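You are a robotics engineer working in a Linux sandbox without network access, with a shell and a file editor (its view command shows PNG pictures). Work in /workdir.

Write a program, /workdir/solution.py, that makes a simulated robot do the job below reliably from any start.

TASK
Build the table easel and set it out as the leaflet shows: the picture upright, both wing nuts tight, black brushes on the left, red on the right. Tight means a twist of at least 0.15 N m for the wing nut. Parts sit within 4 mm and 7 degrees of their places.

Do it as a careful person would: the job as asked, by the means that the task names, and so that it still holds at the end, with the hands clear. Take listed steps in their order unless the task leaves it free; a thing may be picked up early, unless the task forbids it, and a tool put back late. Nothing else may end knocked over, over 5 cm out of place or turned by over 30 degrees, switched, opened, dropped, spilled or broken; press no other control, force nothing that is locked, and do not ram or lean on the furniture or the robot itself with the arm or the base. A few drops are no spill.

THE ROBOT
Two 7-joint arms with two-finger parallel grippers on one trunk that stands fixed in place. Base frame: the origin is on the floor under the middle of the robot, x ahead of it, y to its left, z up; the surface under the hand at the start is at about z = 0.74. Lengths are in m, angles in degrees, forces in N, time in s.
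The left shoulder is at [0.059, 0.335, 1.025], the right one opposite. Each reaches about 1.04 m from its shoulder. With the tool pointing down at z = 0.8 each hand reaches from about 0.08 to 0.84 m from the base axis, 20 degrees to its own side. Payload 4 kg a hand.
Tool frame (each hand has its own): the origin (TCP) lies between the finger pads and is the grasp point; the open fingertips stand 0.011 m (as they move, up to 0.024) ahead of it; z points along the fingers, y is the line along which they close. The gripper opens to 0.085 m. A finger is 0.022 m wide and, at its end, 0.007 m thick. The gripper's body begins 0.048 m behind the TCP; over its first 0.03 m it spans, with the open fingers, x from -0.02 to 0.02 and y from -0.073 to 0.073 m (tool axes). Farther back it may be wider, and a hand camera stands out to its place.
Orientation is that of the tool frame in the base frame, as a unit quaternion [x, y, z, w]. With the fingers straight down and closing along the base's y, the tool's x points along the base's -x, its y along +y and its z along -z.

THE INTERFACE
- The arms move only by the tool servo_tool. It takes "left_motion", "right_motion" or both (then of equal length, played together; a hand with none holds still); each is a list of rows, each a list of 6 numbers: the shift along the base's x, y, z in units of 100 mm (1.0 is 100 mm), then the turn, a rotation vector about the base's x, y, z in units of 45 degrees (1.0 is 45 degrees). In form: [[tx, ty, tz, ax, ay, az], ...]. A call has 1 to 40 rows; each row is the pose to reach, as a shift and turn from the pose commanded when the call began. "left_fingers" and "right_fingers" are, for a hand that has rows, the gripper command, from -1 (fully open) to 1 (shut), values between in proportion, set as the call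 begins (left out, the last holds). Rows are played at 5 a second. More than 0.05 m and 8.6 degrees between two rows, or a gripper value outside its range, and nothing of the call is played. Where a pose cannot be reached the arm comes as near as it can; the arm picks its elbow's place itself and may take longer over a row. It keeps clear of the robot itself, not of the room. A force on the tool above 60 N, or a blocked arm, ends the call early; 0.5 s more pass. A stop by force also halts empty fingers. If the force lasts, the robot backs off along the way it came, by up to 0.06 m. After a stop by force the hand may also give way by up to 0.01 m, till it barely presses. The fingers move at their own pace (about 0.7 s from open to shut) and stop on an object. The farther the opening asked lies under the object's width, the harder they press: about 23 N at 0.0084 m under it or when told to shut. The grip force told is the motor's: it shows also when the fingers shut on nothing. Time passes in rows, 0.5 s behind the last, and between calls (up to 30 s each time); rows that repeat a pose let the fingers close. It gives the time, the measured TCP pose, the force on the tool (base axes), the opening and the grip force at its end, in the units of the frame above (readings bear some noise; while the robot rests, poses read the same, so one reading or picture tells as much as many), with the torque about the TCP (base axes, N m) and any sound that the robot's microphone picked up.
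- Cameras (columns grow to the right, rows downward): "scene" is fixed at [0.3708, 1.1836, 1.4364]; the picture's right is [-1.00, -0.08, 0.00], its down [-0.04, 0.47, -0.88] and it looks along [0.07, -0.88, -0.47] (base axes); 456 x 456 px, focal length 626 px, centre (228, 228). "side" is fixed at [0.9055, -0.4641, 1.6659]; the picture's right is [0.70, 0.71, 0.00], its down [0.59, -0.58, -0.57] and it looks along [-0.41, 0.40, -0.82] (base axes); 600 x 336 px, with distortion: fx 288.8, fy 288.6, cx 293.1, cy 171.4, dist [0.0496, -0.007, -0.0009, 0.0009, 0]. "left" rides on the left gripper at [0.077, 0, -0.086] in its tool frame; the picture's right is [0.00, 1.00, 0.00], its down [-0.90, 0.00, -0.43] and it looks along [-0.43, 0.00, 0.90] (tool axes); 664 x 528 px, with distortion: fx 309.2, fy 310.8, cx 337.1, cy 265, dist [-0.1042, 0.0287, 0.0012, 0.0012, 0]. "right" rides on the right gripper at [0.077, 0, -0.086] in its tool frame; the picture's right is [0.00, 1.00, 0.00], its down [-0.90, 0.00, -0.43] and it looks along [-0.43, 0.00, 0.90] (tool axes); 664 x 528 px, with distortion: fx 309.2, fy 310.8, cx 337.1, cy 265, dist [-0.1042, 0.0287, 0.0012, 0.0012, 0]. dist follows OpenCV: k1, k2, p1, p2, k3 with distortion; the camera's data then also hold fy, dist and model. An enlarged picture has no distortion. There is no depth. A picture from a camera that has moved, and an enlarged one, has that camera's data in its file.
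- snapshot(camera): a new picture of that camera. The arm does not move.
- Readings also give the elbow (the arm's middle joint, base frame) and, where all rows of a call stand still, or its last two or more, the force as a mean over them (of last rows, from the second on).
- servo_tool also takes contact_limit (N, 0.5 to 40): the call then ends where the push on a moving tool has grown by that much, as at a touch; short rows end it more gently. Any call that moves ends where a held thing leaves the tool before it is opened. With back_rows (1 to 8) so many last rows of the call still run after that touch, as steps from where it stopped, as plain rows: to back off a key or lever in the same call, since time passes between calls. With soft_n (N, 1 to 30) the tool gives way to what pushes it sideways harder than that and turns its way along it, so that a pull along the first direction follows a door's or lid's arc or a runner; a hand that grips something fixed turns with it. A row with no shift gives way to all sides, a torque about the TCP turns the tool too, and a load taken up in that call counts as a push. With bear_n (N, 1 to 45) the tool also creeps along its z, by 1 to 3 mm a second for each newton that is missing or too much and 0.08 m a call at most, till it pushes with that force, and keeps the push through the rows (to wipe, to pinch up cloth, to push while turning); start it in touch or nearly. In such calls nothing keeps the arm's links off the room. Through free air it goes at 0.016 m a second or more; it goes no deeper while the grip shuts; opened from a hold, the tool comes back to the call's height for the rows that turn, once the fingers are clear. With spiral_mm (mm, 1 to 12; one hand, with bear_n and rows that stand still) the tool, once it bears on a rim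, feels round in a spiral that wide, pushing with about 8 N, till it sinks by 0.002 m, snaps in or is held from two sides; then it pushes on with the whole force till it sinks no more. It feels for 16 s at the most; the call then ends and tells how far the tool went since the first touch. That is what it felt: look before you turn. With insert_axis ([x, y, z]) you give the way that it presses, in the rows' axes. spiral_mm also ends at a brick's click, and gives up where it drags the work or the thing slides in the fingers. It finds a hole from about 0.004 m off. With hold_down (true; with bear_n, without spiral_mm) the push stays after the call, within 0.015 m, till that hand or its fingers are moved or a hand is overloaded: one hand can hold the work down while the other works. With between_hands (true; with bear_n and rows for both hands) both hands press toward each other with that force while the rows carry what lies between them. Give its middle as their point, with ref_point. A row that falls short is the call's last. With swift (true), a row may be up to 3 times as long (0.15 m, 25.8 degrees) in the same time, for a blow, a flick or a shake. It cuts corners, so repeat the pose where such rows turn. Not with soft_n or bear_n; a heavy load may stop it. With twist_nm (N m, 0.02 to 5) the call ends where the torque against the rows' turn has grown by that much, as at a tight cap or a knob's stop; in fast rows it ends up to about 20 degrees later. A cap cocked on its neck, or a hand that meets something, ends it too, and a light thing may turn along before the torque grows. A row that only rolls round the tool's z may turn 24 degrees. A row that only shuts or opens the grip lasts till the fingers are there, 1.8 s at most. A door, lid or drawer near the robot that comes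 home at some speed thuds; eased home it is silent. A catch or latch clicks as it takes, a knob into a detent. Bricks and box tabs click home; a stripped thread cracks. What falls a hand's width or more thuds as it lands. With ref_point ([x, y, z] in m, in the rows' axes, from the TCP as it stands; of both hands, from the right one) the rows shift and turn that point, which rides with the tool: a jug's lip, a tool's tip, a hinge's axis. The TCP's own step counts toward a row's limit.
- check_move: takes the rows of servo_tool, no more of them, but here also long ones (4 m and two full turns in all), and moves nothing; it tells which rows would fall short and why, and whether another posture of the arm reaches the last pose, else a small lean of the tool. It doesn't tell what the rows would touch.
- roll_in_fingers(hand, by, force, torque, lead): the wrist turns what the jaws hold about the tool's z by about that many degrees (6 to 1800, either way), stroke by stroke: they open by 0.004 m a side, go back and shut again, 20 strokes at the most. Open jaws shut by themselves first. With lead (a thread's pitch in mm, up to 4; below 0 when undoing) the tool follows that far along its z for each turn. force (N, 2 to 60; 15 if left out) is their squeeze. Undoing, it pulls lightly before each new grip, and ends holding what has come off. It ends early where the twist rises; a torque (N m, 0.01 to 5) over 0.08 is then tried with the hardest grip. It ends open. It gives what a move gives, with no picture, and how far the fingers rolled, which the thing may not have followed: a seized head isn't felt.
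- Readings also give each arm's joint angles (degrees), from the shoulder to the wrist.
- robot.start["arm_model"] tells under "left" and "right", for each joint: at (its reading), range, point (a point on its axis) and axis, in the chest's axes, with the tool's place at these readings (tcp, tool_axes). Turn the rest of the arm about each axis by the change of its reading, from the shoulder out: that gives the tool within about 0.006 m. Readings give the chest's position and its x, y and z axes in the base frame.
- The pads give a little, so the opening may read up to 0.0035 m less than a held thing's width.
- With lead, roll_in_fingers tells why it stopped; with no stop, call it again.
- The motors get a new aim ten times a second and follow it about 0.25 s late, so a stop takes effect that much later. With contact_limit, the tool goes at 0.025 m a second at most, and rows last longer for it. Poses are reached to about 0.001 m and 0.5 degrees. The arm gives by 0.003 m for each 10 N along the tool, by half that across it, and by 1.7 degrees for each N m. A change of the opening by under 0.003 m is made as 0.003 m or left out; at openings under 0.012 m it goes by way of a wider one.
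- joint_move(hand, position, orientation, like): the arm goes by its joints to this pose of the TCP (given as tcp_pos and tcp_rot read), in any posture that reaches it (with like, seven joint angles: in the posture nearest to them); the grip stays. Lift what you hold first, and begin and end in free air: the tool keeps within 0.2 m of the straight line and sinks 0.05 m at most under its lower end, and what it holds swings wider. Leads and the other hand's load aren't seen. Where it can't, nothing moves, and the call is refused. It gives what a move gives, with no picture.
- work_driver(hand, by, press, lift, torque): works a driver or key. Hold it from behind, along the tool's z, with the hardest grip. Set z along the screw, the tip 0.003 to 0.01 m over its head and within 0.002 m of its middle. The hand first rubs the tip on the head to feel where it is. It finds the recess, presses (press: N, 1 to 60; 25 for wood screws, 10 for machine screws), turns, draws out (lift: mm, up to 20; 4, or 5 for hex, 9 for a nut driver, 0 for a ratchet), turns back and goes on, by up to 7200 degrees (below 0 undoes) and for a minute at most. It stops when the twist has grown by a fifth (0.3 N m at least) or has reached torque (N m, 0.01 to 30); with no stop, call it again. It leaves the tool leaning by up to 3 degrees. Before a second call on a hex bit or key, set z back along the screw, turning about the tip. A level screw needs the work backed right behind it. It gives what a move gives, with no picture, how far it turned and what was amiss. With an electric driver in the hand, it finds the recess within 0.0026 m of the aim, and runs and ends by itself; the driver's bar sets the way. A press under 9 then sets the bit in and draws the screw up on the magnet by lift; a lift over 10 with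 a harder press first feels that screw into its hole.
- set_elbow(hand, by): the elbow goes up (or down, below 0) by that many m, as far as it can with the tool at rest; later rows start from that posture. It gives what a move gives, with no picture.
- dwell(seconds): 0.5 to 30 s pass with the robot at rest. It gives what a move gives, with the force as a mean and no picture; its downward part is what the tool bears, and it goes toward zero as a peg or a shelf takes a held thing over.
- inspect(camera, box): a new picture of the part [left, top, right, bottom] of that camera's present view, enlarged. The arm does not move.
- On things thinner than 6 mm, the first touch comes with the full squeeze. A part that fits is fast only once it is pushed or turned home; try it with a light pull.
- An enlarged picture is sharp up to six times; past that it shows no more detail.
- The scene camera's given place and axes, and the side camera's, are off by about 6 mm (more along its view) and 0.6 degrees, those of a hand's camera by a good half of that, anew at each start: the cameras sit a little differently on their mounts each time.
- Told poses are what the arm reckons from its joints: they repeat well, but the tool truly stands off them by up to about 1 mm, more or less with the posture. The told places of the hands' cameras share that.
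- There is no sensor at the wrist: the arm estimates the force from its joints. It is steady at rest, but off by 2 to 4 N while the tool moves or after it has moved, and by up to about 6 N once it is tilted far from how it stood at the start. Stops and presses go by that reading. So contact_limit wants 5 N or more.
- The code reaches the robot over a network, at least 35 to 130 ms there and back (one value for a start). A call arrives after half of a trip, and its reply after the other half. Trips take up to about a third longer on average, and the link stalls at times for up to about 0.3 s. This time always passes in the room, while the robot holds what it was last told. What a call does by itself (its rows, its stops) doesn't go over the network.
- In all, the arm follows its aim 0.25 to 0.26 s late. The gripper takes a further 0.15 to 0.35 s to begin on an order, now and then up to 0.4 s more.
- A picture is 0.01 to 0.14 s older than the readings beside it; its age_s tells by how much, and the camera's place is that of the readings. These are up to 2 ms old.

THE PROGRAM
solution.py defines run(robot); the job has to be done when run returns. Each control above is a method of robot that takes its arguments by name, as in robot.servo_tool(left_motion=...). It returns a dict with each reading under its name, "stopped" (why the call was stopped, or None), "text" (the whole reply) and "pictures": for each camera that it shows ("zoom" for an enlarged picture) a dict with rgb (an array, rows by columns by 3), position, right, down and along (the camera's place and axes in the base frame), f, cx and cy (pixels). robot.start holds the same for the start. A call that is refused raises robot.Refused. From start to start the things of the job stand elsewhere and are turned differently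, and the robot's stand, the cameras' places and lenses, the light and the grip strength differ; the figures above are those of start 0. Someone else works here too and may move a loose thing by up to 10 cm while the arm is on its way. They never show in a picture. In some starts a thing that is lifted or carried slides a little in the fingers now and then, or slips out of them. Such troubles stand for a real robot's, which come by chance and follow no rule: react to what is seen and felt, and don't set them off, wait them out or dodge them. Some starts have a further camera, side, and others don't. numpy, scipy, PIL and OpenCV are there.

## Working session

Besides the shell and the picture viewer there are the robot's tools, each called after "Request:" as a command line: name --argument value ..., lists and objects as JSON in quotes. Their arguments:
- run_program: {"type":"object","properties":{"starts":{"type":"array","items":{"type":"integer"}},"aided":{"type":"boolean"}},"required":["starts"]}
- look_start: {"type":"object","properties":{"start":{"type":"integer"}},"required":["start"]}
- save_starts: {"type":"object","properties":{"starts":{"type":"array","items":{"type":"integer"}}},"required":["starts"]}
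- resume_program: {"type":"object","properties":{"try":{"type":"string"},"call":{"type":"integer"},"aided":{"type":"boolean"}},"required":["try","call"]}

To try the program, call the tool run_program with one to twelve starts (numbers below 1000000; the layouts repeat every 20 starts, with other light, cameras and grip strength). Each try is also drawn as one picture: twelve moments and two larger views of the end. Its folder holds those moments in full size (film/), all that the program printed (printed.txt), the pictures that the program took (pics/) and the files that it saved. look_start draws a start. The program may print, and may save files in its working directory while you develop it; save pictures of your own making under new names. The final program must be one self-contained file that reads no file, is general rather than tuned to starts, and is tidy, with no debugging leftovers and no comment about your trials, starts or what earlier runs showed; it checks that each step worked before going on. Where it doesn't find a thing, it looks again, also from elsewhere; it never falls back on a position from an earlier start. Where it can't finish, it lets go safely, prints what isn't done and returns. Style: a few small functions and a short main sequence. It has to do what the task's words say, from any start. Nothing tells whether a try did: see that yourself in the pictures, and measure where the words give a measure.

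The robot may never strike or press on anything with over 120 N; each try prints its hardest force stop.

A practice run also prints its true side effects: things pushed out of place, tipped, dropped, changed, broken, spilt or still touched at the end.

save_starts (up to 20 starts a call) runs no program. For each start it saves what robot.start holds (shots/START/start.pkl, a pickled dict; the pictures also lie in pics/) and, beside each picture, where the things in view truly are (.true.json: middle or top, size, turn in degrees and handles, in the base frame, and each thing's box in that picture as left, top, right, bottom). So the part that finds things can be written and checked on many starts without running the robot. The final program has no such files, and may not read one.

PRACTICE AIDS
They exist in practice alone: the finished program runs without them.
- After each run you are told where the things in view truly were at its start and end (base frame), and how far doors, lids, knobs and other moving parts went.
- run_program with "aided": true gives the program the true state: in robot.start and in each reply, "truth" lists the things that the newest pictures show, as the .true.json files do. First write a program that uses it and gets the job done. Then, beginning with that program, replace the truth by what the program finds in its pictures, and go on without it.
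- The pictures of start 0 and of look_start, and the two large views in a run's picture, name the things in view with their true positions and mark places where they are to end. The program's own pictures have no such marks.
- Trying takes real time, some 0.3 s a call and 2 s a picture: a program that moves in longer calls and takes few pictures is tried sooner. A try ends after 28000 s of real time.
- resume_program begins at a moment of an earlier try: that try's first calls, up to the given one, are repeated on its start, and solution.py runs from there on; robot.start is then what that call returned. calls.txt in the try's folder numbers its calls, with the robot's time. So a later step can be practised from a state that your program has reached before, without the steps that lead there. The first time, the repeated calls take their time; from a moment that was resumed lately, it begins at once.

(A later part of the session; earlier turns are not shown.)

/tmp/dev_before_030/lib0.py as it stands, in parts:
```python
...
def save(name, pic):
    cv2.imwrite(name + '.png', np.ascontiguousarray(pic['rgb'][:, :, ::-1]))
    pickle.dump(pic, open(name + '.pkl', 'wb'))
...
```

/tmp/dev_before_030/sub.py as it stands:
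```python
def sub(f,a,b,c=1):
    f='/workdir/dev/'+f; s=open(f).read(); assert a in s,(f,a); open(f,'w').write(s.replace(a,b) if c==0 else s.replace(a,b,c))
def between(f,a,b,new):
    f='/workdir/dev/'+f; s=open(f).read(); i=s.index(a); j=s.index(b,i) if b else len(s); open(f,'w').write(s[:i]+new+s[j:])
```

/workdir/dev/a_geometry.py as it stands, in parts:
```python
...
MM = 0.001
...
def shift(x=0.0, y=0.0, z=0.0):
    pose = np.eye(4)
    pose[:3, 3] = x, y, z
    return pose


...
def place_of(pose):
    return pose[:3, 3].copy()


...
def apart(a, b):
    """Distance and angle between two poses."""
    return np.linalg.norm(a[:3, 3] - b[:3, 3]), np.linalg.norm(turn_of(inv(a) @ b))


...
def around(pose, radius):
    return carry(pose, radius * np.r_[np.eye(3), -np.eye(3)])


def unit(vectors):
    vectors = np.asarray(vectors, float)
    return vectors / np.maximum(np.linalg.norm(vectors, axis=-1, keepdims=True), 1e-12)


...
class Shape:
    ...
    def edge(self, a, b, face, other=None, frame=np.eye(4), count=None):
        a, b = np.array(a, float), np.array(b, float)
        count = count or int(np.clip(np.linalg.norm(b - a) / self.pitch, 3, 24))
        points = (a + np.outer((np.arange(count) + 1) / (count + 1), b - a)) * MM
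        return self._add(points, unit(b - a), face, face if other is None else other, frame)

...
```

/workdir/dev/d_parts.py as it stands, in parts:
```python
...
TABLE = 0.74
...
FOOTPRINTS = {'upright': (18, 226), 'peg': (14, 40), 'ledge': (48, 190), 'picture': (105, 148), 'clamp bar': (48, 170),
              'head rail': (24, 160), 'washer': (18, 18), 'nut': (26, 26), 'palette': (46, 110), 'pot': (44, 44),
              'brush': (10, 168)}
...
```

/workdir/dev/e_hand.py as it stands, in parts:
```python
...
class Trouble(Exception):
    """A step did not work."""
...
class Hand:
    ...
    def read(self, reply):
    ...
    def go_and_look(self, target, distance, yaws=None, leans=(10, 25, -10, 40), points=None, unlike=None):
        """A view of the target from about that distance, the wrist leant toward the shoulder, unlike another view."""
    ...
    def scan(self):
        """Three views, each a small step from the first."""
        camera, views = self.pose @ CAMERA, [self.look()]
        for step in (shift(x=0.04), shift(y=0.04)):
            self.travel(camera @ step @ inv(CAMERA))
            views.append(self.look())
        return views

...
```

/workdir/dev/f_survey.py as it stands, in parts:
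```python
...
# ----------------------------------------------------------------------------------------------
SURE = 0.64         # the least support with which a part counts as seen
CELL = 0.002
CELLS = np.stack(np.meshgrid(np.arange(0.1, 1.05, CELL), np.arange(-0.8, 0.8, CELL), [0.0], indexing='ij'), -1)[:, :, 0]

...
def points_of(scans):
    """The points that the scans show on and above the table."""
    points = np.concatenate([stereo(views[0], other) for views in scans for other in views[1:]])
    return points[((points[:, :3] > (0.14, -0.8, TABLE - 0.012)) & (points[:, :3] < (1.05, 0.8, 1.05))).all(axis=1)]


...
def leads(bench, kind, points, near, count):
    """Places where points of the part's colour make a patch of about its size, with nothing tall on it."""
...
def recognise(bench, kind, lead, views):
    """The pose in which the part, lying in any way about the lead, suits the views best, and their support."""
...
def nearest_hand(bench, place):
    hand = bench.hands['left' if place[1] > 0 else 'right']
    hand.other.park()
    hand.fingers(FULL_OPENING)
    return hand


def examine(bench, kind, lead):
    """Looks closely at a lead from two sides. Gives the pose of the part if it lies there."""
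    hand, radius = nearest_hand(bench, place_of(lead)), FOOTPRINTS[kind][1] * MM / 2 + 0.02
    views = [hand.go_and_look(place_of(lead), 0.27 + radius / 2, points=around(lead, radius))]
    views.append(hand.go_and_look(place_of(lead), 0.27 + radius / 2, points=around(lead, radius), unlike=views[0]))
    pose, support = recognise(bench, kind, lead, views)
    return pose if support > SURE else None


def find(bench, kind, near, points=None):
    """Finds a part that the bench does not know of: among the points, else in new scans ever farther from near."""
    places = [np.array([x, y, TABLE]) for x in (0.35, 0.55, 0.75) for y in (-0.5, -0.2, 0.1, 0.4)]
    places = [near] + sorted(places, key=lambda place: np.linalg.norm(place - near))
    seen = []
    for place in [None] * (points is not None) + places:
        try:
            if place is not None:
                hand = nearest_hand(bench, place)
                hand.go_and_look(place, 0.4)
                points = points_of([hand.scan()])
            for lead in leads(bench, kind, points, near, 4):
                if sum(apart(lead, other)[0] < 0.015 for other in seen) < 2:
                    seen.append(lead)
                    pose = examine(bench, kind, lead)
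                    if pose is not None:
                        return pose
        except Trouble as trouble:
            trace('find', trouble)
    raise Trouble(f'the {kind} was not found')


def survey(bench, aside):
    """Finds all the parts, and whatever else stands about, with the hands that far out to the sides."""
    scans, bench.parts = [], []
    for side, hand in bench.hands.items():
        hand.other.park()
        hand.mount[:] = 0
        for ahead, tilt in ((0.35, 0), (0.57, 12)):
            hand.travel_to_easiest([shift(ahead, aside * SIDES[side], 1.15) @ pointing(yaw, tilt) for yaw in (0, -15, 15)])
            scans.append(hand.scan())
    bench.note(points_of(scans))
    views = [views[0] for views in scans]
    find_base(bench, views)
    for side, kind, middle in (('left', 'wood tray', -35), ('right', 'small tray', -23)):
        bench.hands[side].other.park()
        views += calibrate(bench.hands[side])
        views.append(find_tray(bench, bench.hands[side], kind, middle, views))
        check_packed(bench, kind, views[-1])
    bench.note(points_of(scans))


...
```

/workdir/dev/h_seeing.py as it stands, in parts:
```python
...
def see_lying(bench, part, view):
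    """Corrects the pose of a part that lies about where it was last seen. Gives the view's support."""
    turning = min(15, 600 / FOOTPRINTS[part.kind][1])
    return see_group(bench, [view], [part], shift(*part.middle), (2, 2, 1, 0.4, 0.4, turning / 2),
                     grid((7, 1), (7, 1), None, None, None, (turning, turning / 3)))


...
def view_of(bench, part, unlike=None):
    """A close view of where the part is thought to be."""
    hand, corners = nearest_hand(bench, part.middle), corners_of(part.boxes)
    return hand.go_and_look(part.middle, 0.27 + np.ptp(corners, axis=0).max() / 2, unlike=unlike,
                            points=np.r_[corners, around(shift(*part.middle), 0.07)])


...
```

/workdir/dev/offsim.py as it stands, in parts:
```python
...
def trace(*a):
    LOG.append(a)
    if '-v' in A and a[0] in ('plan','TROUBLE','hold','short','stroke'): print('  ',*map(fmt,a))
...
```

```bash
cd /workdir; cat dev/j_nuts.py dev/k_job.py; cat dev/offsim.py dev/sum.sh dev/sub.py
```

```text
# ----------------------------------------------------------------------------------------------
# Screwing a wing nut on
# ----------------------------------------------------------------------------------------------
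FORK = 0.017        # the opening with which the fingers straddle the nut loosely
WIDE = 0.042        # the opening with which they pass round its wings
SWEEP = 270         # how far the wrist may turn in one stroke
SLACK = 29          # how far the wings lag behind the fork
TIGHT = 0.4         # by how many N m the twist's reading, which is good to 0.1, has to grow


class Fork:
    """The fingers about the axis of a nut, leaning if need be. Angles count clockwise, from 0 to SWEEP."""

    def __init__(self, hand, nut, lean, start):
        self.hand, self.nut, self.lean = hand, nut, lean
        self.frame = nut.pose @ rz(-start)

    def pose(self, angle, rise=0.0):
        """The tool's pose at an angle, with the fingertips as low as the washer allows, or that many mm higher."""
        middle = carry(self.nut.pose, 0.011 * Z)
        frame = shift(*middle - place_of(self.frame)) @ self.frame @ rz(-angle) @ pointing(90, 0)
        frame = shift(*middle) @ turn(self.lean) @ shift(*-middle) @ frame
        axis = self.nut.pose[:3, 2] @ frame[:3, :3]
        ahead = (10 - np.abs(axis[:2]) @ (11, 14)) / -axis[2]
        return moved(frame @ at(z=ahead - finger_tip(FORK)), rise * MM * self.nut.pose[:3, 2])

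    def sweep(self):
        return [self.pose(0, 45)] + [self.pose(angle) for angle in np.linspace(0, SWEEP, 5)]

    @property
    def angle(self):
        """The angle that the tool has."""
        return wrap(turn_of(inv(self.pose(SWEEP / 2)) @ self.hand.felt)[2]) + SWEEP / 2

    @property
    def wings(self):
        """The least angle at which the fingers lie along the wings."""
        return -yaw_of(inv(self.frame) @ self.nut.pose) % 180

    def turn_to(self, angle, step, rise=0.0, **options):
        angles = np.linspace(self.angle, angle, int(abs(angle - self.angle) / step) + 2)
        return self.hand.follow([self.pose(angle, rise) for angle in angles], **options)

    def straddle(self, opening):
        """Turns the open fingers back to the wings and closes them to that opening."""
        self.turn_to(self.wings, 20, 3)
        self.hand.go(self.pose(self.wings))
        self.hand.fingers(opening)

    def drove_to(self, angle):
        """Notes that the wings have been turned to that angle. The thread's pitch is 1 mm."""
        by = max(0.0, angle - self.wings)
        self.nut.pose = self.nut.pose @ rz(-by) @ at(z=-by / 360)


def start_thread(hand, goal):
    """Turns the nut, which is on the tip of its screw, under a light push, and lets it go."""
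    nut, grip = hand.load, hand.grip
    poses = [goal.short(goal.drop - MM) @ rz(-angle) @ grip.pose for angle in range(0, goal.twist + 1, 6)]
    if hand.follow(poses, twist_nm=0.35):
        hand.go(*poses[:1 + np.argmin([apart(hand.felt, pose)[1] for pose in poses])][::-1])
        raise Trouble('the nut did not catch its thread')
    hand.go(hand.felt)
    hand.load = None
    hand.fingers(WIDE)


def see_nut(hand, nut, earlier=None):
    """Corrects the pose of a nut on its screw, along it only with an earlier view. Gives the angle that it lagged by."""
    views = [hand.look(around(nut.pose, 0.03))] + [earlier] * bool(earlier)
    changes = grid((4, 1), (4, 1), (6, 3) if earlier else None, None, None, (90, 7.5))
    pose, support = relocate(views, nut.shape, nut.pose, (1.5, 1.5, 3 * bool(earlier), 0.1, 0.1, 6), changes)
    trace('  nut', inv(nut.pose) @ pose, support)
    if support < 0.45:
        raise Lost(nut) if earlier else Trouble('the nut is not where it should be')
    lag, nut.pose = yaw_of(inv(nut.pose) @ pose), pose
    return abs(lag)


def set_fork(bench, nut, handy):
    """Brings the hand that can best turn the nut over it, leaning toward its shoulder as far as it must."""
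    options = []
    for hand in bench.hands.values():
        hand.chain.avoid, hand.chain.tops = hand.other.chain.column, bench.tops()
        axis = unit(np.cross(nut.pose[:3, 2], hand.chain.points[1] - place_of(nut.pose)))
        for lean in range(0, 25, 4):
            forks = [Fork(hand, nut, lean * axis, start) for start in range(0, 360, 45)]
            options += [(hand.chain.effort(fork.sweep(), hand.joints) + lean / 10 + (hand is not handy), fork) for fork in forks]
            if min(cost for cost, _ in options) < lean / 10 + 2:
                break
    cost, fork = min(options, key=lambda option: option[0])
    trace('fork', cost, fork.hand.side, np.linalg.norm(fork.lean))
    if not np.isfinite(cost):
        raise Trouble('the nut is out of reach')
    fork.hand.other.park()
    fork.hand.fingers(WIDE)
    fork.hand.travel(fork.sweep()[0], fork.sweep()[1:])
    see_easel(bench, fork.hand.look())
    first = fork.hand.look(around(nut.pose, 0.03))
    fork.turn_to(120, 8, 45)
    see_nut(fork.hand, nut, first)
    fork.hand.go(fork.pose(120), step=0.006)
    return fork


def stroke(fork):
    """Spins the nut with the fingers loosely astride it. Tells whether it stopped following them."""
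    hand = fork.hand
    fork.straddle(FORK)
    width, prised = hand.opening, False
    for angle in np.linspace(fork.wings, SWEEP, int((SWEEP - fork.wings) / 30) + 2)[1:]:
        fork.turn_to(angle, 16)
        prised = hand.opening > width + 1.5 * MM
        if prised:
            break
    trace('stroke', prised and 'prised', fork.angle - fork.wings, width * 1000, hand.opening * 1000)
    fork.drove_to(fork.angle - SLACK)
    hand.fingers(WIDE)
    return see_nut(hand, fork.nut) > 25 or prised


def tighten(fork):
    """Shuts the fingers on the nut and turns till the twist is high or prises them open. Tells whether it did."""
    hand = fork.hand
    fork.straddle(0)
    calm, width, twists, tight = hand.torque, hand.opening, [0.0], False
    for angle in np.arange(5, 86, 5):
        hand.follow([fork.pose(fork.wings + angle)])
        twists.append((calm - hand.torque) @ hand.felt[:3, 2])
        trace('    twist', angle, twists[-1], hand.opening * 1000, hand.force)
        tight = 12 * MM < width < 20 * MM and (min(twists[-2:]) > TIGHT or twists[-1] > 1.6 * TIGHT or hand.opening > width + 3 * MM)
        if tight or (angle > 50 and max(twists[-2:]) < 0.2):
            break
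    trace('tighten', tight, fork.angle - fork.wings, np.array(twists[-3:]), width * 1000, hand.opening * 1000)
    fork.drove_to(fork.angle - SLACK * tight)
    hand.fingers(WIDE)
    return tight


def run_down(bench, nut, handy):
    """Spins a nut that has caught its thread down its screw, stroke by stroke, and tightens it."""
    fork = set_fork(bench, nut, handy)
    for _ in range(24):
        if stroke(fork) and tighten(fork):
            return fork.hand.back_off(0.04)
    raise Trouble('the nut did not get tight')


# ----------------------------------------------------------------------------------------------
# The job
# ----------------------------------------------------------------------------------------------
PATIENCE = 30       # how many moves a step may take

# The leaflet's steps: the kind of part, its colour, and its seat in the base's frame.
STEPS = [
    ('upright', None, FOOT @ at(0, -60)), ('upright', None, FOOT @ at(0, 60)),
    ('peg', None, FOOT @ at(-9, 60, 50)), ('peg', None, FOOT @ at(-9, -60, 50)),
    ('ledge', None, FOOT @ at(-7, 0, 57)), ('picture', None, FOOT @ at(-15.5, 0, 73)),
    ('clamp bar', None, FOOT @ at(-7, 0, 178)), ('head rail', None, FOOT @ at(0, 0, 205)),
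    ('washer', None, FOOT @ at(0, 60, 215)), ('washer', None, FOOT @ at(0, -60, 215)),
    ('nut', None, FOOT @ at(0, 60, 217)), ('nut', None, FOOT @ at(0, -60, 217)),
    ('palette', None, at(-64.2, 0, 18.4)), ('pot', None, at(-62.2, 112.2, 18.4)), ('pot', None, at(-62.2, -112.2, 18.4)),
    ('brush', 'black', at(72, 128.2, 18.4)), ('brush', 'black', at(18, 128.2, 18.4)),
    ('brush', 'red', at(72, -128.2, 18.4)), ('brush', 'red', at(18, -128.2, 18.4)),
]


def loose_parts(bench, kind, colour):
    """The parts of that kind that are still to be built in. If none is known, one is searched for."""
    parts = [part for part in bench.all(kind) if part.seat is None and part.colour == colour]
    if not parts:
        near = bench.all('small tray')[0] if kind in ('nut', 'pot') else bench.base
        parts = [Part(kind, find(bench, kind, place_of(near.pose), bench.strays))]
        parts[0].colour = colour
        bench.parts += parts
        bench.note(bench.strays)
    return parts


def refind(bench, part, seat):
    """Looks for a part that slipped or has been moved: in its seat, where it lay, and then round where it was last."""
    last, part.fast = part.middle, False
    home = seat_of(bench, seat)
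    bench.parts.append(part)
    if np.linalg.norm(np.cross(place_of(part.pose) - place_of(home), home[:3, :3] @ HANDLING[part.kind].way)) < 0.012:
        part.pose, part.seat = part.pose if part.kind == 'nut' else home, seat
        if is_at_seat(bench, part):
            return
    part.pose, part.seat = part.lay, None
    if np.linalg.norm((part.middle - last)[:2]) < 0.06 and see_lying(bench, part, view_of(bench, part)) > SURE + 0.1:
        return
    bench.parts.remove(part)
    near = np.array([*last[:2], TABLE])
    pose = examine(bench, part.kind, shift(*near)) if FOOTPRINTS[part.kind][1] < 100 else None
    part.pose = part.lay = find(bench, part.kind, near) if pose is None else pose
    part.failed = []
    bench.parts.append(part)
    bench.note(bench.strays)


def move_part(bench, parts, seat, holder):
    """Puts one of the parts in the seat or, if no grip serves for that, sets it down in a handier way."""
    plans = [(plan_seat(bench, part, seat_of(bench, seat), holder), part) for part in parts]
    (_, hand, grip, goal), part = min(plans, key=lambda option: option[0][0])
    direct = hand and not (holder and holder.misses > 1)
    if not direct:
        _, hand, grip, goal = plan_rest(bench, part, seat_of(bench, seat), holder)
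    if not hand:
        raise Trouble(f'no way to move the {part.kind} is within reach')
    if not holder:
        take(hand, part, grip, placing(goal, grip))
    if direct:
        put_in(hand, seat, goal.turned)
    else:
        set_down(hand, goal)
        checkpoint(bench, 'set down ' + part.kind)


def make_fast(bench, part):
    """Tightens a nut. Any other part is checked by eye, from where the hand is and, in doubt, from two sides."""
    hand = min(bench.hands.values(), key=lambda hand: np.linalg.norm(place_of(hand.felt) - part.middle))
    if part.kind == 'nut':
        run_down(bench, part, hand)
    elif not (plainly_sits(bench, part, hand.look()) or is_at_seat(bench, part)):
        raise Lost(part)
    part.fast = part.seat is not None
    checkpoint(bench, 'done ' + part.kind)


def advance(bench, kind, colour, seat):
    """Does the next thing that one of the leaflet's steps needs."""
    holder = next((hand for hand in bench.hands.values() if hand.load), None)
    if holder:
        see_held(holder)
        move_part(bench, [holder.load], seat, holder)
    elif bench.lost:
        part = bench.lost.pop()
        refind(bench, part, seat)
    elif bench.seated(seat):
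        make_fast(bench, bench.seated(seat))
    else:
        move_part(bench, loose_parts(bench, kind, colour), seat, None)


def free_hands(bench):
    """After a trouble: draws the hands back from whatever they are near."""
    for hand in bench.hands.values():
        hand.pose = hand.felt
        if hand.gap_finder()(hand.pose) < ROOM - 5 * MM:
            if hand.load:
                hand.go(moved(hand.pose, 0.015 * Z), step=0.005, contact_limit=12)
            else:
                hand.fingers(max(hand.opening, 0.024))
                hand.back_off(0.04)


def is_done(bench, seat):
    return bool(bench.seated(seat)) and bench.seated(seat).fast


def do_step(bench, kind, colour, seat):
    """Works on one of the leaflet's steps till it is done."""
    failure, shaken = None, False
    for _ in range(PATIENCE):
        if is_done(bench, seat):
            return
        try:
            if shaken:
                shaken = False
                free_hands(bench)
            advance(bench, kind, colour, seat)
        except Trouble as trouble:
            trace('TROUBLE', kind, trouble)
            failure, shaken = trouble, True
            if isinstance(trouble, Lost) and trouble.part in bench.parts:
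                bench.parts.remove(trouble.part)
                bench.lost.append(trouble.part)
            checkpoint(bench, 'trouble')
    raise failure or Trouble(f'the {kind} could not be brought to its seat')


def look_over(bench):
    """Checks once more the parts that merely stand in their seats, and puts back any that has left it."""
    for kind, colour, seat in sorted(STEPS, key=lambda step: step[2][1, 3]):
        if kind in ('picture', 'palette', 'pot', 'brush'):
            bench.seated(seat).fast = False
            do_step(bench, kind, colour, seat)


def stand_clear(hand):
    """Sets down what the hand may still hold, and takes it away from the work."""
    for _ in range(3):
        try:
            free_hands(hand.bench)
            if hand.load:
                goal = plan(hand.bench, hand.load, rest_goals(hand.bench, hand.load), hand)[3]
                set_down(hand, goal or Goal(moved(hand.load.pose, (TABLE - corners_of(hand.load.boxes)[:, 2].min()) * Z)))
            return hand.park()
        except Trouble as trouble:
            print(f'The {hand.side} hand: {trouble}.')


def run(robot):
    bench = Bench(robot)
    try:
        find_kit(bench)
        for step in STEPS:
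            do_step(bench, *step)
        look_over(bench)
    except Trouble as trouble:
        print(f'Stopped: {trouble}. Not done:', ', '.join(kind for kind, _, seat in STEPS if not is_done(bench, seat)))
    for hand in bench.hands.values():
        stand_clear(hand)
# offline kinematic run of the whole job: offsim.py [-v] n..
import sys; A=sys.argv[1:]; __name__='x'
exec(open('/workdir/dev/plantest.py').read()); exec(open('/workdir/dev/fake.py').read())
SEED=int(os.environ.get('SEED',0)); NUTS=pickle.load(open('/workdir/dev/nuts.pkl','rb')) if os.path.exists('/workdir/dev/nuts.pkl') else {}
Hand.look=_look; checkpoint=lambda *a:0; LOG=[]
def trace(*a):
    LOG.append(a)
    if '-v' in A and a[0] in ('plan','TROUBLE','hold','short','stroke'): print('  ',*map(fmt,a))
refine=lambda views,shape,pose,*a,**k:(pose,1.0); relocate=refine
see_stud=lambda *a:0; see_nut=lambda *a:90
_press=press_peg_home
def press_peg_home(*a):
    OUT.append('hold %s%.1f'%[l for l in LOG if l[0]=='hold'][-1][1:3]+'%+.0f'%([l for l in LOG if l[0]=='hold'][-1][3]*100))
    try: _press(*a)
    except Lost: pass
def tighten(fork): OUT.append('fork %s%.0f'%(fork.hand.side[0],np.linalg.norm(fork.lean))); return True
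PLACES={0:[(.405,-.238),(.487,-.478)],1:[(.32,-.215),(.37,-.42)],2:[(.475,-.347),(.415,-.545)],5:[(.33,-.275),(.275,-.213)],6:[(.44,-.497),(.32,-.397)],12:[(.455,-.64),(.24,-.372)],16:[(.2,-.263),(.205,-.367)],17:[(.455,-.21),(.435,-.453)]}
View.__init__.__defaults__; _take=take
def take(hand,part,grip,then):
    _f=hand.fingers
    def f(o):
        if o==0: R.width[hand.side]=grip.width
        _f(o)
    hand.fingers=f
    try: _take(hand,part,grip,then)
    finally: del hand.fingers
    OUT.append('%s %s%.1f'%(part.kind[:3],hand.side[0],[l for l in LOG if l[0]=='plan' and len(l)>5 and l[5] is grip.pose][-1][2]))
_drive=Hand.drive
def drive(self,*a):
    gap=self.gap_finder(); g=[]; R.watch=lambda s,T:g.append(gap(T)); _drive(self,*a); R.watch=None
    if min(g)<0.002: OUT.append('[gap %.0f]'%(min(g)*1000))
Hand.drive=drive
def world(n):
    b=make(n); T=truth(n); bar=T['easel clamp bar'][0]; rng=np.random.default_rng(n+SEED)
    if n in (1,5,6,17): b.all('clamp bar')[0].pose=shift(*bar[:2],.74+.005*(n==6))@rz(bar[3])@RESTS['clamp bar'][0]
    for p,c in zip(b.all('brush'),('black','red','black','red')): p.colour=c
    t=b.all('small tray')[0].pose
    def lie(xy):
        for k in range(200):
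            q=np.array([*xy,0])+rng.normal(0,.0002*k,3)*(1,1,0); P=shift(q[0],q[1],b.floor(q[None])[0])@rz(rng.uniform(0,360))@RESTS['nut'][rng.integers(1,4)]
            if clearance(moved(P,.003*Z)@SHAPES['nut'].boxes,b.screens())>.001: return P
    for P in NUTS.get(n,{}).get('nuts') or [lie(xy) for xy in PLACES.get(n,[carry(t,(-.12,.04,0))[:2],carry(t,(-.06,-.17,0))[:2]])]: b.parts.append(Part('nut',P))
    return b.parts,NUTS.get(n,{}).get('clutter',NO_BOXES)
if 'lib' not in A:
  for n in [int(a) for a in A if a[0]!='-']:
    R=Fake(n); b=Bench(R); b.parts,b.clutter=world(n); OUT=[]; t=time.time()
    for h in b.hands.values(): h.park()
    for kind,colour,seat in STEPS:
        k=len(LOG); skip=any(a[1:] in ('nuts','pegs') for a in A) and '-'+kind+'s' not in A
        try: ok=not skip and not do_step(b,kind,colour,seat)
        except Trouble as e: ok=False
        OUT+=['T:'+str(l[2])[:30] for l in LOG[k:] if l[0]=='TROUBLE'][:2]
        if not ok:
            OUT+=[kind+' FAIL']*(not skip); p=[p for p in b.all(kind) if p.seat is None and p.colour==colour][0]; p.pose=seat_of(b,seat); p.seat=seat; p.fast=True
            for h in b.hands.values(): h.load=None
    print(n,'cpu %.0f sim %.0f swing %.0f calls %d'%(time.time()-t,R.t,R.swing,R.n),' '.join(OUT),flush=True)
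#!/bin/bash
# sum.sh run: one line of events for each start
for d in /workdir/runs/$1*; do echo -n "== ${d##*start}: "; grep -E "${P:-checkpoint done|}TROUBLE|STOPPED|SLID|EXC|SURVEY|peck [1-9]|set down|ALL DONE" $d/log.txt | sed 's/ [0-9]*s\]/]/; s/=== checkpoint //; s/TROUBLE [a-z]* \(bar \|rail \)\?/T /; s/ is not where it was/ LOST/; s/no way to move the .* is within reach/NOWAY/; s/\[//; s/\]//; s/T the /T /; s/peck [0-9]*/peck/' | awk '{k=$0; sub(/^[0-9]* /,"",k); if(k!=p) printf "%s%s", (c>1?"x" c "; ":(NR>1?"; ":"")), $0; c=(k!=p)?1:c+1; p=k}' | cut -c1-${W:-900}; echo; done
def sub(f,a,b,c=1):
    f='/workdir/dev/'+f; s=open(f).read(); assert a in s,(f,a); open(f,'w').write(s.replace(a,b) if c==0 else s.replace(a,b,c))
def between(f,a,b,new):
    f='/workdir/dev/'+f; s=open(f).read(); i=s.index(a); j=s.index(b,i) if b else len(s); open(f,'w').write(s[:i]+new+s[j:])
```

```bash
cd /workdir; cat dev/a_geometry.py | sed -n 1,244p | grep -v '^$' | head -150; cat dev/plantest.py | head -30; ls shots | tr '\n' ' '; ls shots/0 shots/0/pics
```

```text
import copy
import functools
import itertools
import types
import cv2
import numpy as np
from scipy.spatial.transform import Rotation
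# ----------------------------------------------------------------------------------------------
# Poses: 4 x 4 matrices. Lengths in m, angles in degrees.
# ----------------------------------------------------------------------------------------------
MM = 0.001
X, Y, Z = np.eye(3)
inv = np.linalg.inv
NO_BOXES = np.zeros((0, 4, 4))      # a box is the matrix that maps the cube from -1 to 1 onto it
def shift(x=0.0, y=0.0, z=0.0):
    pose = np.eye(4)
    pose[:3, 3] = x, y, z
    return pose
def turn(vector):
    pose = np.eye(4)
    pose[:3, :3] = cv2.Rodrigues(np.radians(np.asarray(vector, float)))[0]
    return pose
def rx(angle):
    return turn(X * angle)
def ry(angle):
    return turn(Y * angle)
def rz(angle):
    return turn(Z * angle)
def nudge(six):
    """A small pose from three shifts in mm and three turns in degrees."""
    pose = turn(six[3:])
    pose[:3, 3] = np.asarray(six[:3]) * MM
    return pose
def place_of(pose):
    return pose[:3, 3].copy()
def turn_of(pose):
    return Rotation.from_matrix(pose[:3, :3]).as_rotvec(degrees=True)
def yaw_of(pose):
    return np.degrees(np.arctan2(pose[1, 0] - pose[0, 1], pose[0, 0] + pose[1, 1]))
def apart(a, b):
    """Distance and angle between two poses."""
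    return np.linalg.norm(a[:3, 3] - b[:3, 3]), np.linalg.norm(turn_of(inv(a) @ b))
def moved(pose, by):
    """The pose shifted along the base frame's axes."""
    return shift(*by) @ pose
def line(a, b, step, angle=8.0):
    """Poses on the straight way from a to b, b included, no farther apart than a step and an angle."""
    distance, twist = apart(a, b)
    count = int(max(1, np.ceil(distance / step - 1e-6), np.ceil(twist / angle - 1e-6)))
    way, axis = place_of(b) - place_of(a), turn_of(inv(a) @ b)
    return [moved(a, way * part) @ turn(axis * part) for part in np.arange(1, count + 1) / count]
def path_through(poses, step, angle=8.0):
    return [poses[0]] + [pose for a, b in zip(poses, poses[1:]) for pose in line(a, b, step, angle)]
def length_of(poses):
    return sum(np.linalg.norm(place_of(a) - place_of(b)) for a, b in zip(poses, poses[1:]))
def pointing(yaw, tilt):
    """The tool pointing down, its camera toward the robot, then leant to the camera's side and turned."""
    return rz(yaw) @ ry(180 - tilt)
def carry(pose, points):
    return np.asarray(points) @ pose[:3, :3].T + pose[:3, 3]
def around(pose, radius):
    return carry(pose, radius * np.r_[np.eye(3), -np.eye(3)])
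def unit(vectors):
    vectors = np.asarray(vectors, float)
    return vectors / np.maximum(np.linalg.norm(vectors, axis=-1, keepdims=True), 1e-12)
def wrap(angle):
    return (angle + 180.0) % 360.0 - 180.0
class Shape:
    """A part as the cameras and the planner know it, given in mm: sharp edges, rods and solid boxes."""
    def __init__(self, pitch=4.0):
        self.pitch = pitch
        self.edges = np.zeros((0, 4, 3))    # point, tangent, and the normals of the two faces that meet there
        self.soft = np.zeros(0, bool)       # rounded edges, which show only as an outline
        self.rods = []
        self.boxes = NO_BOXES
    def edge(self, a, b, face, other=None, frame=np.eye(4), count=None):
        a, b = np.array(a, float), np.array(b, float)
        count = count or int(np.clip(np.linalg.norm(b - a) / self.pitch, 3, 24))
        points = (a + np.outer((np.arange(count) + 1) / (count + 1), b - a)) * MM
        return self._add(points, unit(b - a), face, face if other is None else other, frame)
    def outline(self, corners, face=Z, frame=np.eye(4), count=None):
        for a, b in zip(corners, list(corners[1:]) + [corners[0]]):
            self.edge(a, b, face, frame=frame, count=count)
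        return self
    def square(self, x, y, z, side, frame=np.eye(4)):
        h = side / 2
        corners = [(x - h, y - h, z), (x + h, y - h, z), (x + h, y + h, z), (x - h, y + h, z)]
        return self.outline(corners, frame=frame, count=7)
    def ring(self, x, y, z, radius, face=Z, frame=np.eye(4), count=20, wall=False, soft=False):
        angle = (np.arange(count) + 0.5) * 2 * np.pi / count
        out = np.c_[np.cos(angle), np.sin(angle), 0 * angle]
        face = out if face is None else face
        return self._add((out * radius + (x, y, z)) * MM, np.cross(Z, out), face, out if wall or soft else face, frame, soft)
    def rod(self, a, b, radius, end_radius=None, count=10):
        steps = (np.arange(count) + 0.5) / count
        a, b = np.array(a, float), np.array(b, float)
        radii = radius + steps * ((end_radius or radius) - radius)
        self.rods.append(((a + np.outer(steps, b - a)) * MM, unit(b - a), radii * MM))
        return self
    def solid(self, low, high, frame=np.eye(4)):
        low, high = np.array(low, float) * MM, np.array(high, float) * MM
        self.boxes = np.concatenate([self.boxes, [frame @ shift(*(low + high) / 2) @ np.diag([*(high - low) / 2, 1])]])
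        return self
    def block(self, low, high, frame=np.eye(4), foot=False):
        """A solid box with its edges; those of its underside only with foot."""
        ends = np.array([low, high], float)
        for along in range(3):
            i, j = (along + 1) % 3, (along + 2) % 3
            for side_i, side_j in ((0, 0), (0, 1), (1, 0), (1, 1)):
                a = ends[0].copy()
                a[i], a[j] = ends[side_i, i], ends[side_j, j]
                b = a.copy()
                b[along] = ends[1, along]
                if foot or b[2] > ends[0, 2]:
                    faces = np.eye(3)[i] * (2 * side_i - 1), np.eye(3)[j] * (2 * side_j - 1)
                    self.edge(a, b, *faces, frame=frame)
        return self.solid(low, high, frame)
    def include(self, other, frame):
        """Takes in another shape that stands at that pose."""
        self._add(*other.edges.transpose(1, 0, 2), frame, other.soft)
        self.rods += [(carry(frame, middles), frame[:3, :3] @ axis, radii) for middles, axis, radii in other.rods]
        self.boxes = np.concatenate([self.boxes, frame @ other.boxes])
        return self
    def within(self, radius):
        """Leaves out the edges and rods that are farther than that from the origin."""
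        near = np.linalg.norm(self.edges[:, 0], axis=1) < radius
        self.edges, self.soft = self.edges[near], self.soft[near]
        self.rods = [rod for rod in self.rods if np.linalg.norm(rod[0], axis=1).min() < radius]
        return self
    def _add(self, points, tangent, face, other, frame, soft=False):
        rows = np.stack([np.broadcast_to(v, points.shape) for v in (points, tangent, face, other)], 1)
        rows = rows @ frame[:3, :3].T
        rows[:, 0] += frame[:3, 3]
        self.edges = np.concatenate([self.edges, rows])
        self.soft = np.concatenate([self.soft, np.broadcast_to(soft, len(rows))])
        return self
    def contour(self, eye):
        """Points and tangents of the edges and rod outlines, and which of them face an eye at that place."""
        points, tangents = [self.edges[:, 0]], [self.edges[:, 1]]
        sight = unit(eye - points[0])
        faces = np.einsum('ij,ikj->ik', sight, self.edges[:, 2:]) > 0.08
        facing = [faces.any(axis=1) & ~(self.soft & faces.all(axis=1))]
        for middles, axis, radii in self.rods:
            sight = eye - middles
            sight -= np.outer(sight @ axis, axis)
            sine = np.minimum(radii / np.maximum(np.linalg.norm(sight, axis=1), 1e-9), 1)[:, None]
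            for side in (-1, 1):
                out = unit(sight) * sine + side * np.cross(axis, unit(sight)) * np.sqrt(1 - sine ** 2)
                points.append(middles + out * radii[:, None])
                tangents.append(np.broadcast_to(axis, middles.shape))
exec(open('dev/tools.py').read())
def truth(n):
    T={}
    for f in glob.glob(f'shots/{n}/pics/*.true.json'):
        for t in json.load(open(f))['things']: T.setdefault(t['name'],set()).add((*t['centre'],t['yaw']+90))
    return {k:sorted(v) for k,v in T.items()}
def make(n):
    S=pickle.load(open(f'shots/{n}/start.pkl','rb')); b=Bench(types.SimpleNamespace(start=S)); T=truth(n)
    P=lambda k,i=0: shift(*T[k][i][:2],.74)@rz(T[k][i][3])
    b.parts.append(Part('base',P('easel base')))
    for kind,k in (('wood tray','easel ledge'),('small tray','four well china palette')):
        b.parts+=[Part(kind,P(k))]+[Part(nm,P(k)@pl) for nm,pl in PACKED[kind]]
    for i in (0,1): b.parts.append(Part('pot',shift(*T['blue water pot'][i][:2],T['blue water pot'][i][2]-.021)))
    return b
SEATS=[('upright',0,FOOT@at(0,-60)),('upright',1,FOOT@at(0,60)),('peg',0,FOOT@at(-9,60,50)),('peg',1,FOOT@at(-9,-60,50)),('ledge',0,FOOT@at(-7,0,57)),('picture',0,FOOT@at(-15.5,0,73)),('clamp bar',0,FOOT@at(-7,0,178)),('head rail',0,FOOT@at(0,0,205)),('washer',0,FOOT@at(0,60,215)),('washer',1,FOOT@at(0,-60,215)),('palette',0,at(-64.2,0,18.4)),('pot',0,at(-62.2,112.2,18.4)),('pot',1,at(-62.2,-112.2,18.4)),('brush',0,at(72,128.2,18.4)),('brush',2,at(18,128.2,18.4)),('brush',1,at(72,-128.2,18.4)),('brush',3,at(18,-128.2,18.4))]
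def desc(T):
    z=T[:3,2]; return 't%.0f>%.0f c%.0f'%(np.degrees(np.arccos(-z[2])),np.degrees(np.arctan2(-z[1],-z[0])),yaw_of(T@ry(180)))
if __name__=='__main__':
  for n in map(int,sys.argv[1:]):
    b=make(n); out=[]; log=[]; trace=lambda *a: log.append(a); t=time.time()
    for kind,i,seat in SEATS:
        p=b.all(kind)[i]; S=b.base.pose@seat
        try:
            h,g,tn=plan(b,p,S); goal=S@tn; poses=stations(p,g,goal); q,c=h.chain.best_posture(poses,h.joints); h.joints=h.chain.track(q,path_through(poses,.1,20))[0][0]
            out.append('%s %s %.1f %s/%s'%(kind[:4],h.side[0],log[-1][2],desc(p.pose@g.pose),desc(goal@g.pose)))
        except Trouble: out.append(kind[:4]+' FAIL'); goal=S
        p.pose=S
    print(n,'%.0fs'%(time.time()-t),' | '.join(out))
0 1 10 11 12 13 14 15 16 17 18 19 2 3 4 5 6 7 8 9 shots/0:
pics
start.pkl

shots/0/pics:
000_left.json
000_left.png
000_left.true.json
000_right.json
000_right.png
000_right.true.json
000_scene.json
000_scene.png
000_scene.true.json
000_side.json
000_side.png
000_side.true.json
```

```bash
cd /workdir; cat dev/c_kin.py | grep -v '^$'; cat /tmp/nt.py | head -30; cat dev/fake.py | head -45
```

```text
# ----------------------------------------------------------------------------------------------
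# The arm's joints
# ----------------------------------------------------------------------------------------------
WRIST = 0.3095      # how far the wrist lies behind the TCP
JOINT_STIFFNESS = np.array([900, 600, 600, 600, 500, 500, 500])     # N m a radian
BEARABLE = 12.0     # the most strain that a way is planned with
EASY_RANGE = np.array([(-125, -60, -135, 2, -175, -10, -175), (125, 126, 135, 145, 175, 117, 175)])
class Chain:
    """Kinematics of one arm, worked for many postures at once."""
    def __init__(self, start, side):
        model = start['arm_model'][side]
        chest = shift(*start['chest position'])
        chest[:3, :3] = np.array(start['chest axes']).T
        self.at = np.array(model['at'])
        self.low, self.high = np.array(model['range']).T
        self.low, self.high = np.maximum(self.low, EASY_RANGE[0]), np.minimum(self.high, EASY_RANGE[1])
        self.points = carry(chest, model['point'])
        self.axes = unit(np.array(model['axis']) @ chest[:3, :3].T)
        self.tool = chest @ shift(*model['tcp'])
        self.tool[:3, :3] = Rotation.from_matrix(chest[:3, :3] @ np.array(model['tool_axes']).T).as_matrix()
        self.column = self.points[1] - np.outer((0, 0.08, 0.16), Z)
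        self.avoid = self.column * (1, -1, 1)       # points along the other arm
        self.tops = np.zeros((0, 3))                # the tops of tall things
        spread = np.random.default_rng(0).uniform(-1, 1, (48, 7))
        self.seeds = (0, 30, 0, 80, 0, 60, 0) + spread * (70, 20, 90, 25, 130, 25, 170)
    def forward(self, postures):
        """The tool's poses, and the joints' places and axes."""
        angles = np.radians(np.atleast_2d(postures) - self.at)
        poses = np.tile(np.eye(4), (len(angles), 1, 1))
        places, axes = [], []
        for point, axis, angle in zip(self.points, self.axes, angles.T):
            places.append(poses[:, :3, :3] @ point + poses[:, :3, 3])
            axes.append(poses[:, :3, :3] @ axis)
            skew = np.cross(np.eye(3), axis)
            turned = np.eye(3) + np.sin(angle)[:, None, None] * skew + (1 - np.cos(angle))[:, None, None] * (skew @ skew)
            poses[:, :3, :3] = poses[:, :3, :3] @ turned
            poses[:, :3, 3] = places[-1] - poses[:, :3, :3] @ point
        return poses @ self.tool, np.stack(places, 1), np.stack(axes, 1)
    def solve(self, goal, postures, rounds=14):
        """Each posture moved as little as need be to bring the tool to the goal, and whether that worked."""
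        postures = np.array(postures, float)
        for _ in range(rounds):
            poses, places, axes = self.forward(postures)
            twist = Rotation.from_matrix(goal[:3, :3] @ poses[:, :3, :3].transpose(0, 2, 1)).as_rotvec()
            error = np.c_[goal[:3, 3] - poses[:, :3, 3], 0.3 * twist]
            if np.abs(error).max() < 0.1 * MM:
                break
            jacobian = np.concatenate([np.cross(axes, poses[:, None, :3, 3] - places), 0.3 * axes], 2)
            square = jacobian.transpose(0, 2, 1) @ jacobian + 1e-4 * np.eye(6)
            step = np.degrees(jacobian @ np.linalg.solve(square, error[..., None]))[..., 0]
            postures += step / np.maximum(1, np.abs(step).max(axis=1, keepdims=True) / 35)
        return postures, np.linalg.norm(error, axis=1) < 1 * MM
    def give(self, posture, force):
        """How far a force on the tool pushes it aside, as the joints yield."""
        pose, places, axes = (values[0] for values in self.forward(posture))
        levers = np.cross(axes, place_of(pose) - places)
        return (levers @ force / JOINT_STIFFNESS) @ levers
    def limbs(self, postures):
        """Points along the arm from the shoulder to the gripper; the sixth is the elbow."""
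        places = self.forward(postures)[1][:, [1, 3, 5, 6]]
        steps = [np.linspace(places[:, k], places[:, k + 1], count, endpoint=False) for k, count in enumerate((5, 4, 2))]
        return np.concatenate(steps + [places[None, :, 3]]).transpose(1, 0, 2)
    def strain(self, postures):
        """A cost for postures: joints near their ends, an elbow low or swung inward, the other arm or things near."""
        room = np.minimum(postures - self.low, self.high - postures)
        limbs = self.limbs(postures)
        inward = (self.points[0, 1] - limbs[:, 5, 1]) * np.sign(self.points[0, 1])
        gap, over = (np.linalg.norm(some[:, :, None] - others, axis=3).min(axis=(1, 2), initial=1)
                     for some, others in ((limbs, self.avoid), (limbs[:, 5:10], self.tops)))
        excess = np.c_[2 - room / 12, (6 - room) / 1.2, (1.3 - limbs[:, 5, 2]) / 0.14, (inward - 0.1) / 0.12,
                       (0.19 - gap) / 0.04, (0.135 - gap) / 0.003, (0.12 - over) / 0.014, (13 - np.abs(postures[:, 1])) / 6]
        return (np.maximum(0, excess) ** 2).sum(axis=1)
    def track(self, postures, poses, limit=BEARABLE):
        """Where postures end up as the tool is servoed through the poses, and the most strain on the way."""
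        postures = np.array(postures, float, ndmin=2)
        worst = np.zeros(len(postures))
        for pose in poses:
            going = np.isfinite(worst)
            if going.any():
                postures[going], reached = self.solve(pose, postures[going])
                strain = np.maximum(worst[going], self.strain(postures[going]))
                worst[going] = np.where(reached & (strain < limit), strain, np.inf)
        return postures, worst
    def may_reach(self, poses):
        """A quick test: is the wrist neither too near to the shoulder nor too far from it?"""
        distances = np.linalg.norm(np.array([carry(pose, -WRIST * Z) for pose in poses]) - self.points[1], axis=1)
        return 0.25 < distances.min() and distances.max() < 0.735
    def postures_for(self, poses, near):
        """Unlike postures at the first pose from which the tool can go through the others, each with its cost."""
        first = wrap(self.solve(poses[0], np.vstack([near, self.seeds]), rounds=22)[0])
        costs = self.track(first, path_through(poses, 0.1, 20))[1] + np.abs(first - near) @ (3, 3, 2, 2, 1, 1, 1) / 500
        found = []
        while np.isfinite(costs.min()) and len(found) < 3:
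            found.append((costs.min(), first[costs.argmin()]))
            costs[np.abs(first - found[-1][1]).max(axis=1) < 50] = np.inf
        return found
    def effort(self, poses, near):
        """The cost of going through the poses in the best posture."""
        found = self.may_reach(poses) and self.postures_for(poses, near)
        return found[0][0] if found else np.inf
exec(open('/workdir/dev/tools.py').read())
def variant(mode):
    shape = Shape(2).rod((0, 0, 1), (0, 0, 8), 7, count=5).solid((-4.5, -4.5, 0), (4.5, 4.5, 9))
    shape.ring(0, 0, 0, 6.9, face=-Z, wall=True).ring(0, 0, 9, 6.9, wall=True).ring(0, 0, 9, 2.7, count=8 if mode<2 else 12)
    if mode>=2: shape.ring(0,0,0,2.7,face=-Z,count=12)
    wing = np.array([(7, 2), (13, 5), (16, 15.3), (15.3, 17.2), (13, 18.1), (10, 18), (8.2, 16.5), (5.8, 9)])
    for side in (rz(0), rz(180)):
        shape.solid((-2, 8.5, 6), (2, 13.5, 17), side)
        for a, b in zip(wing, wing[1:]):
            count = int(np.ceil(np.linalg.norm(b - a) / 1.5)); out=unit(np.cross((0,*(b-a)),X))
            for x in (-2,2):
                if mode==0: shape.edge((x,*a),(x,*b),X*x/2,frame=side,count=count)
                elif mode<3: shape.edge((x,*a),(x,*b),X*x/2,out,frame=side,count=count)
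                else: shape.edge((x,*a),(x,*b),unit(X*x/2+0.3*out),out,frame=side,count=count)
    return shape
trace=lambda *a:0
CASES=[('030_start34',(590,592),(356.7,-117)),('030_start34',(603,605),(350,-128)),('030_start34',(608,610),(706,-230)),('030_start34',(456,463),(326,-108)),('030_start34',(536,543),(312,-102)),('030_start34',(523,525),(316.4,-139.2)),('030_start32',(820,827),(236,-370)),('030_start41',(793,797),(316,-220))]
for run,ns,lead in CASES:
    D=load_run(run); L=[l['n'] for l in D['looks']]; j=L.index(ns[1]); vs=[view_at(D,L[j-1]),view_at(D,L[j])]; b=bench_at(D,vs[1].state); out=[]
    for mode in range(4):
        SHAPES['nut']=variant(mode); p,s=recognise(b,'nut',at(*lead,740),vs); out.append('%.2f(%.0f)'%(s,np.degrees(np.arccos(p[2,2]))))
    print(run,ns,*out,flush=True)
# offline stand-in for the robot: kinematics only
class Fake:
    class Refused(Exception): pass
    def __init__(self, n):
        self.start = pickle.load(open(f'/workdir/shots/{n}/start.pkl', 'rb')); self.now = {k: v for k, v in self.start.items() if k != 'pictures'}
        self.ch = {s: Chain(self.start, s) for s in SIDES}; self.q = {s: np.array(self.start[s + '_joint angles'], float) for s in SIDES}
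        self.cmd = {s: self.ch[s].forward(self.q[s])[0][0] for s in SIDES}; self.t = 0; self.n = 0; self.bench = None; self.swing = 0; self.watch = None; self.width = {}
        for s in SIDES: self.put(s); self.start.update(self.now)
    def put(self, s):
        T = self.ch[s].forward(self.q[s])[0][0]
        self.now.update({s + '_tcp_pos': place_of(T), s + '_tcp_rot': Rotation.from_matrix(T[:3, :3]).as_quat(), s + '_joint angles': self.q[s].copy()})
        if self.watch: self.watch(s, T)
    def reply(self, stop=None, **k): self.n += 1; return dict(self.now, stopped=stop, time=self.t, text='', **k)
    def servo_tool(self, **kw):
        for s in SIDES:
            rows = kw.get(s + '_motion')
            if rows is None: continue
            assert 1 <= len(rows) <= 40
            if s + '_fingers' in kw:
                o = (1 - kw[s + '_fingers']) / 2 * FULL_OPENING; self.now[s + '_opening'] = max(o, self.width.pop(s, 0)); self.t += .8
            c0 = last = self.cmd[s]
            for r in np.array(rows):
                T = shift(*place_of(c0) + r[:3] / 10) @ turn(r[3:] * 45) @ shift(*-place_of(c0)) @ c0
                d, a = apart(last, T); roll = abs(turn_of(inv(last) @ T)[2]) > .999 * a
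                assert d < .0501 and a < (24.01 if roll else 8.61), (d, a)
                q, ok = self.ch[s].solve(T, self.q[s][None]); self.q[s] = q[0]; last = T; self.put(s); self.t += .2
                if not ok[0] or (abs(q[0]) > (175, 126, 175, 145, 175, 117, 175)).any(): print('   !! short', s, q[0])
            self.cmd[s] = last
        self.t += .6
        return self.reply()
    def joint_move(self, hand, position, orientation, like):
        q0 = self.q[hand]; d = abs(np.array(like) - q0).max(); self.t += 1 + d / 17; self.swing += 1 + d / 17
        for q in np.linspace(q0, like, int(d / 4) + 2)[1:]: self.q[hand] = q; self.put(hand)
        self.cmd[hand] = self.ch[hand].forward(self.q[hand])[0][0]
        return self.reply()
    def pic(self, s):
        C = self.ch[s].forward(self.q[s])[0][0] @ CAMERA
        return dict(self.start['pictures'][s], rgb=np.zeros((528, 664, 3), np.uint8), position=place_of(C), right=C[:3, 0], down=C[:3, 1], along=C[:3, 2])
    def snapshot(self, camera): return self.reply(pictures={camera: self.pic(camera)})
    def inspect(self, camera, box): return self.reply(pictures={'zoom': self.pic(camera)})
```

```bash
cd /workdir; cat > /tmp/e1.py <<'EOF'
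exec(open('/workdir/dev/sub.py').read())
sub('d_parts.py',"""            count = int(np.ceil(np.linalg.norm(b - a) / 1.5))
            shape.edge((2, *a), (2, *b), X, frame=side, count=count).edge((-2, *a), (-2, *b), -X, frame=side, count=count)
""","""            count, out = int(np.ceil(np.linalg.norm(b - a) / 1.5)), unit(np.cross((0, *(b - a)), X))
            shape.edge((2, *a), (2, *b), X, out, side, count).edge((-2, *a), (-2, *b), -X, out, side, count)
""")
between('f_survey.py','def examine(','def survey(','''def examine(bench, kind, lead):
    """Looks closely at a lead from two sides. Gives the pose that suits the part best there, and its support."""
    hand, radius = nearest_hand(bench, place_of(lead)), FOOTPRINTS[kind][1] * MM / 2 + 0.02
    views = [hand.go_and_look(place_of(lead), 0.27 + radius / 2, points=around(lead, radius))]
    views.append(hand.go_and_look(place_of(lead), 0.27 + radius / 2, points=around(lead, radius), unlike=views[0]))
    return recognise(bench, kind, lead, views)


def find(bench, kind, near, points=None):
    """Finds a part that the bench does not know of: among the points, else in new scans ever farther from near."""
    places = [np.array([x, y, TABLE]) for x in (0.35, 0.55, 0.75) for y in (-0.5, -0.2, 0.1, 0.4)]
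    places = [near] + sorted(places, key=lambda place: np.linalg.norm(place - near))
    seen, best = [], (None, SURE)
    for place in [None] * (points is not None) + places:
        try:
            if place is not None:
                hand = nearest_hand(bench, place)
                hand.go_and_look(place, 0.4)
                points = points_of([hand.scan()])
            for lead in leads(bench, kind, points, near, 4):
                if best[1] < PLAIN and sum(apart(lead, other)[0] < 0.015 for other in seen) < 2:
                    seen.append(lead)
                    best = max(best, examine(bench, kind, lead), key=lambda fit: fit[1])
        except Trouble as trouble:
            trace('find', trouble)
        if best[0] is not None:
            return best[0]
    raise Trouble(f'the {kind} was not found')


''')
sub('f_survey.py',"SURE = 0.64         # the least support with which a part counts as seen\n","SURE = 0.64         # the least support with which a part counts as seen\nPLAIN = 0.75        # and with which there is no need to look further\n")
sub('k_job.py',"see_lying(bench, part, view_of(bench, part)) > SURE + 0.1:","see_lying(bench, part, view_of(bench, part)) > PLAIN:")
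sub('k_job.py',"""    pose = examine(bench, part.kind, shift(*near)) if FOOTPRINTS[part.kind][1] < 100 else None
    part.pose = part.lay = find(bench, part.kind, near) if pose is None else pose
""","""    pose, support = examine(bench, part.kind, shift(*near)) if FOOTPRINTS[part.kind][1] < 100 else (None, 0)
    part.pose = part.lay = pose if support > SURE else find(bench, part.kind, near)
""")
EOF
python3 /tmp/e1.py
cat > /tmp/pic.py <<'EOF'
import json,glob,numpy as np
from PIL import Image
tiles=[]
for n in range(20):
    best=None
    for cam in ('left','right'):
        f=f'/workdir/shots/{n}/pics/000_{cam}'
        for t in json.load(open(f+'.true.json'))['things']:
            if 'pic' in t['name'] or 'canvas' in t['name']:
                b=t['box']; a=(b[2]-b[0])*(b[3]-b[1])
                if best is None or a>best[0]: best=(a,f,b,t)
    if best:
        a,f,b,t=best; tiles.append(Image.open(f+'.png').crop((b[0]-8,b[1]-8,b[2]+8,b[3]+8)).resize((200,150)))
        print(n,t['name'],round(t['yaw']),end='; ')
    else: tiles.append(Image.new('RGB',(200,150)))
M=Image.new('RGB',(1000,600))
for i,t in enumerate(tiles): M.paste(t,(i%5*200,i//5*150))
M.save('/tmp/a.png')
EOF
python3 /tmp/pic.py; python3 -c "
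import json;print([t['name'] for t in json.load(open('/workdir/shots/0/pics/000_scene.true.json'))['things']])"
```

```text
['easel base', 'easel upright', 'ledge peg', 'steel washer', 'blue water pot', 'easel upright', 'ledge peg', 'steel washer', 'blue water pot', 'easel ledge', 'painted landscape block', 'easel clamp bar', 'easel head rail', 'four well china palette', 'black mop paintbrush', 'black mop paintbrush']
```

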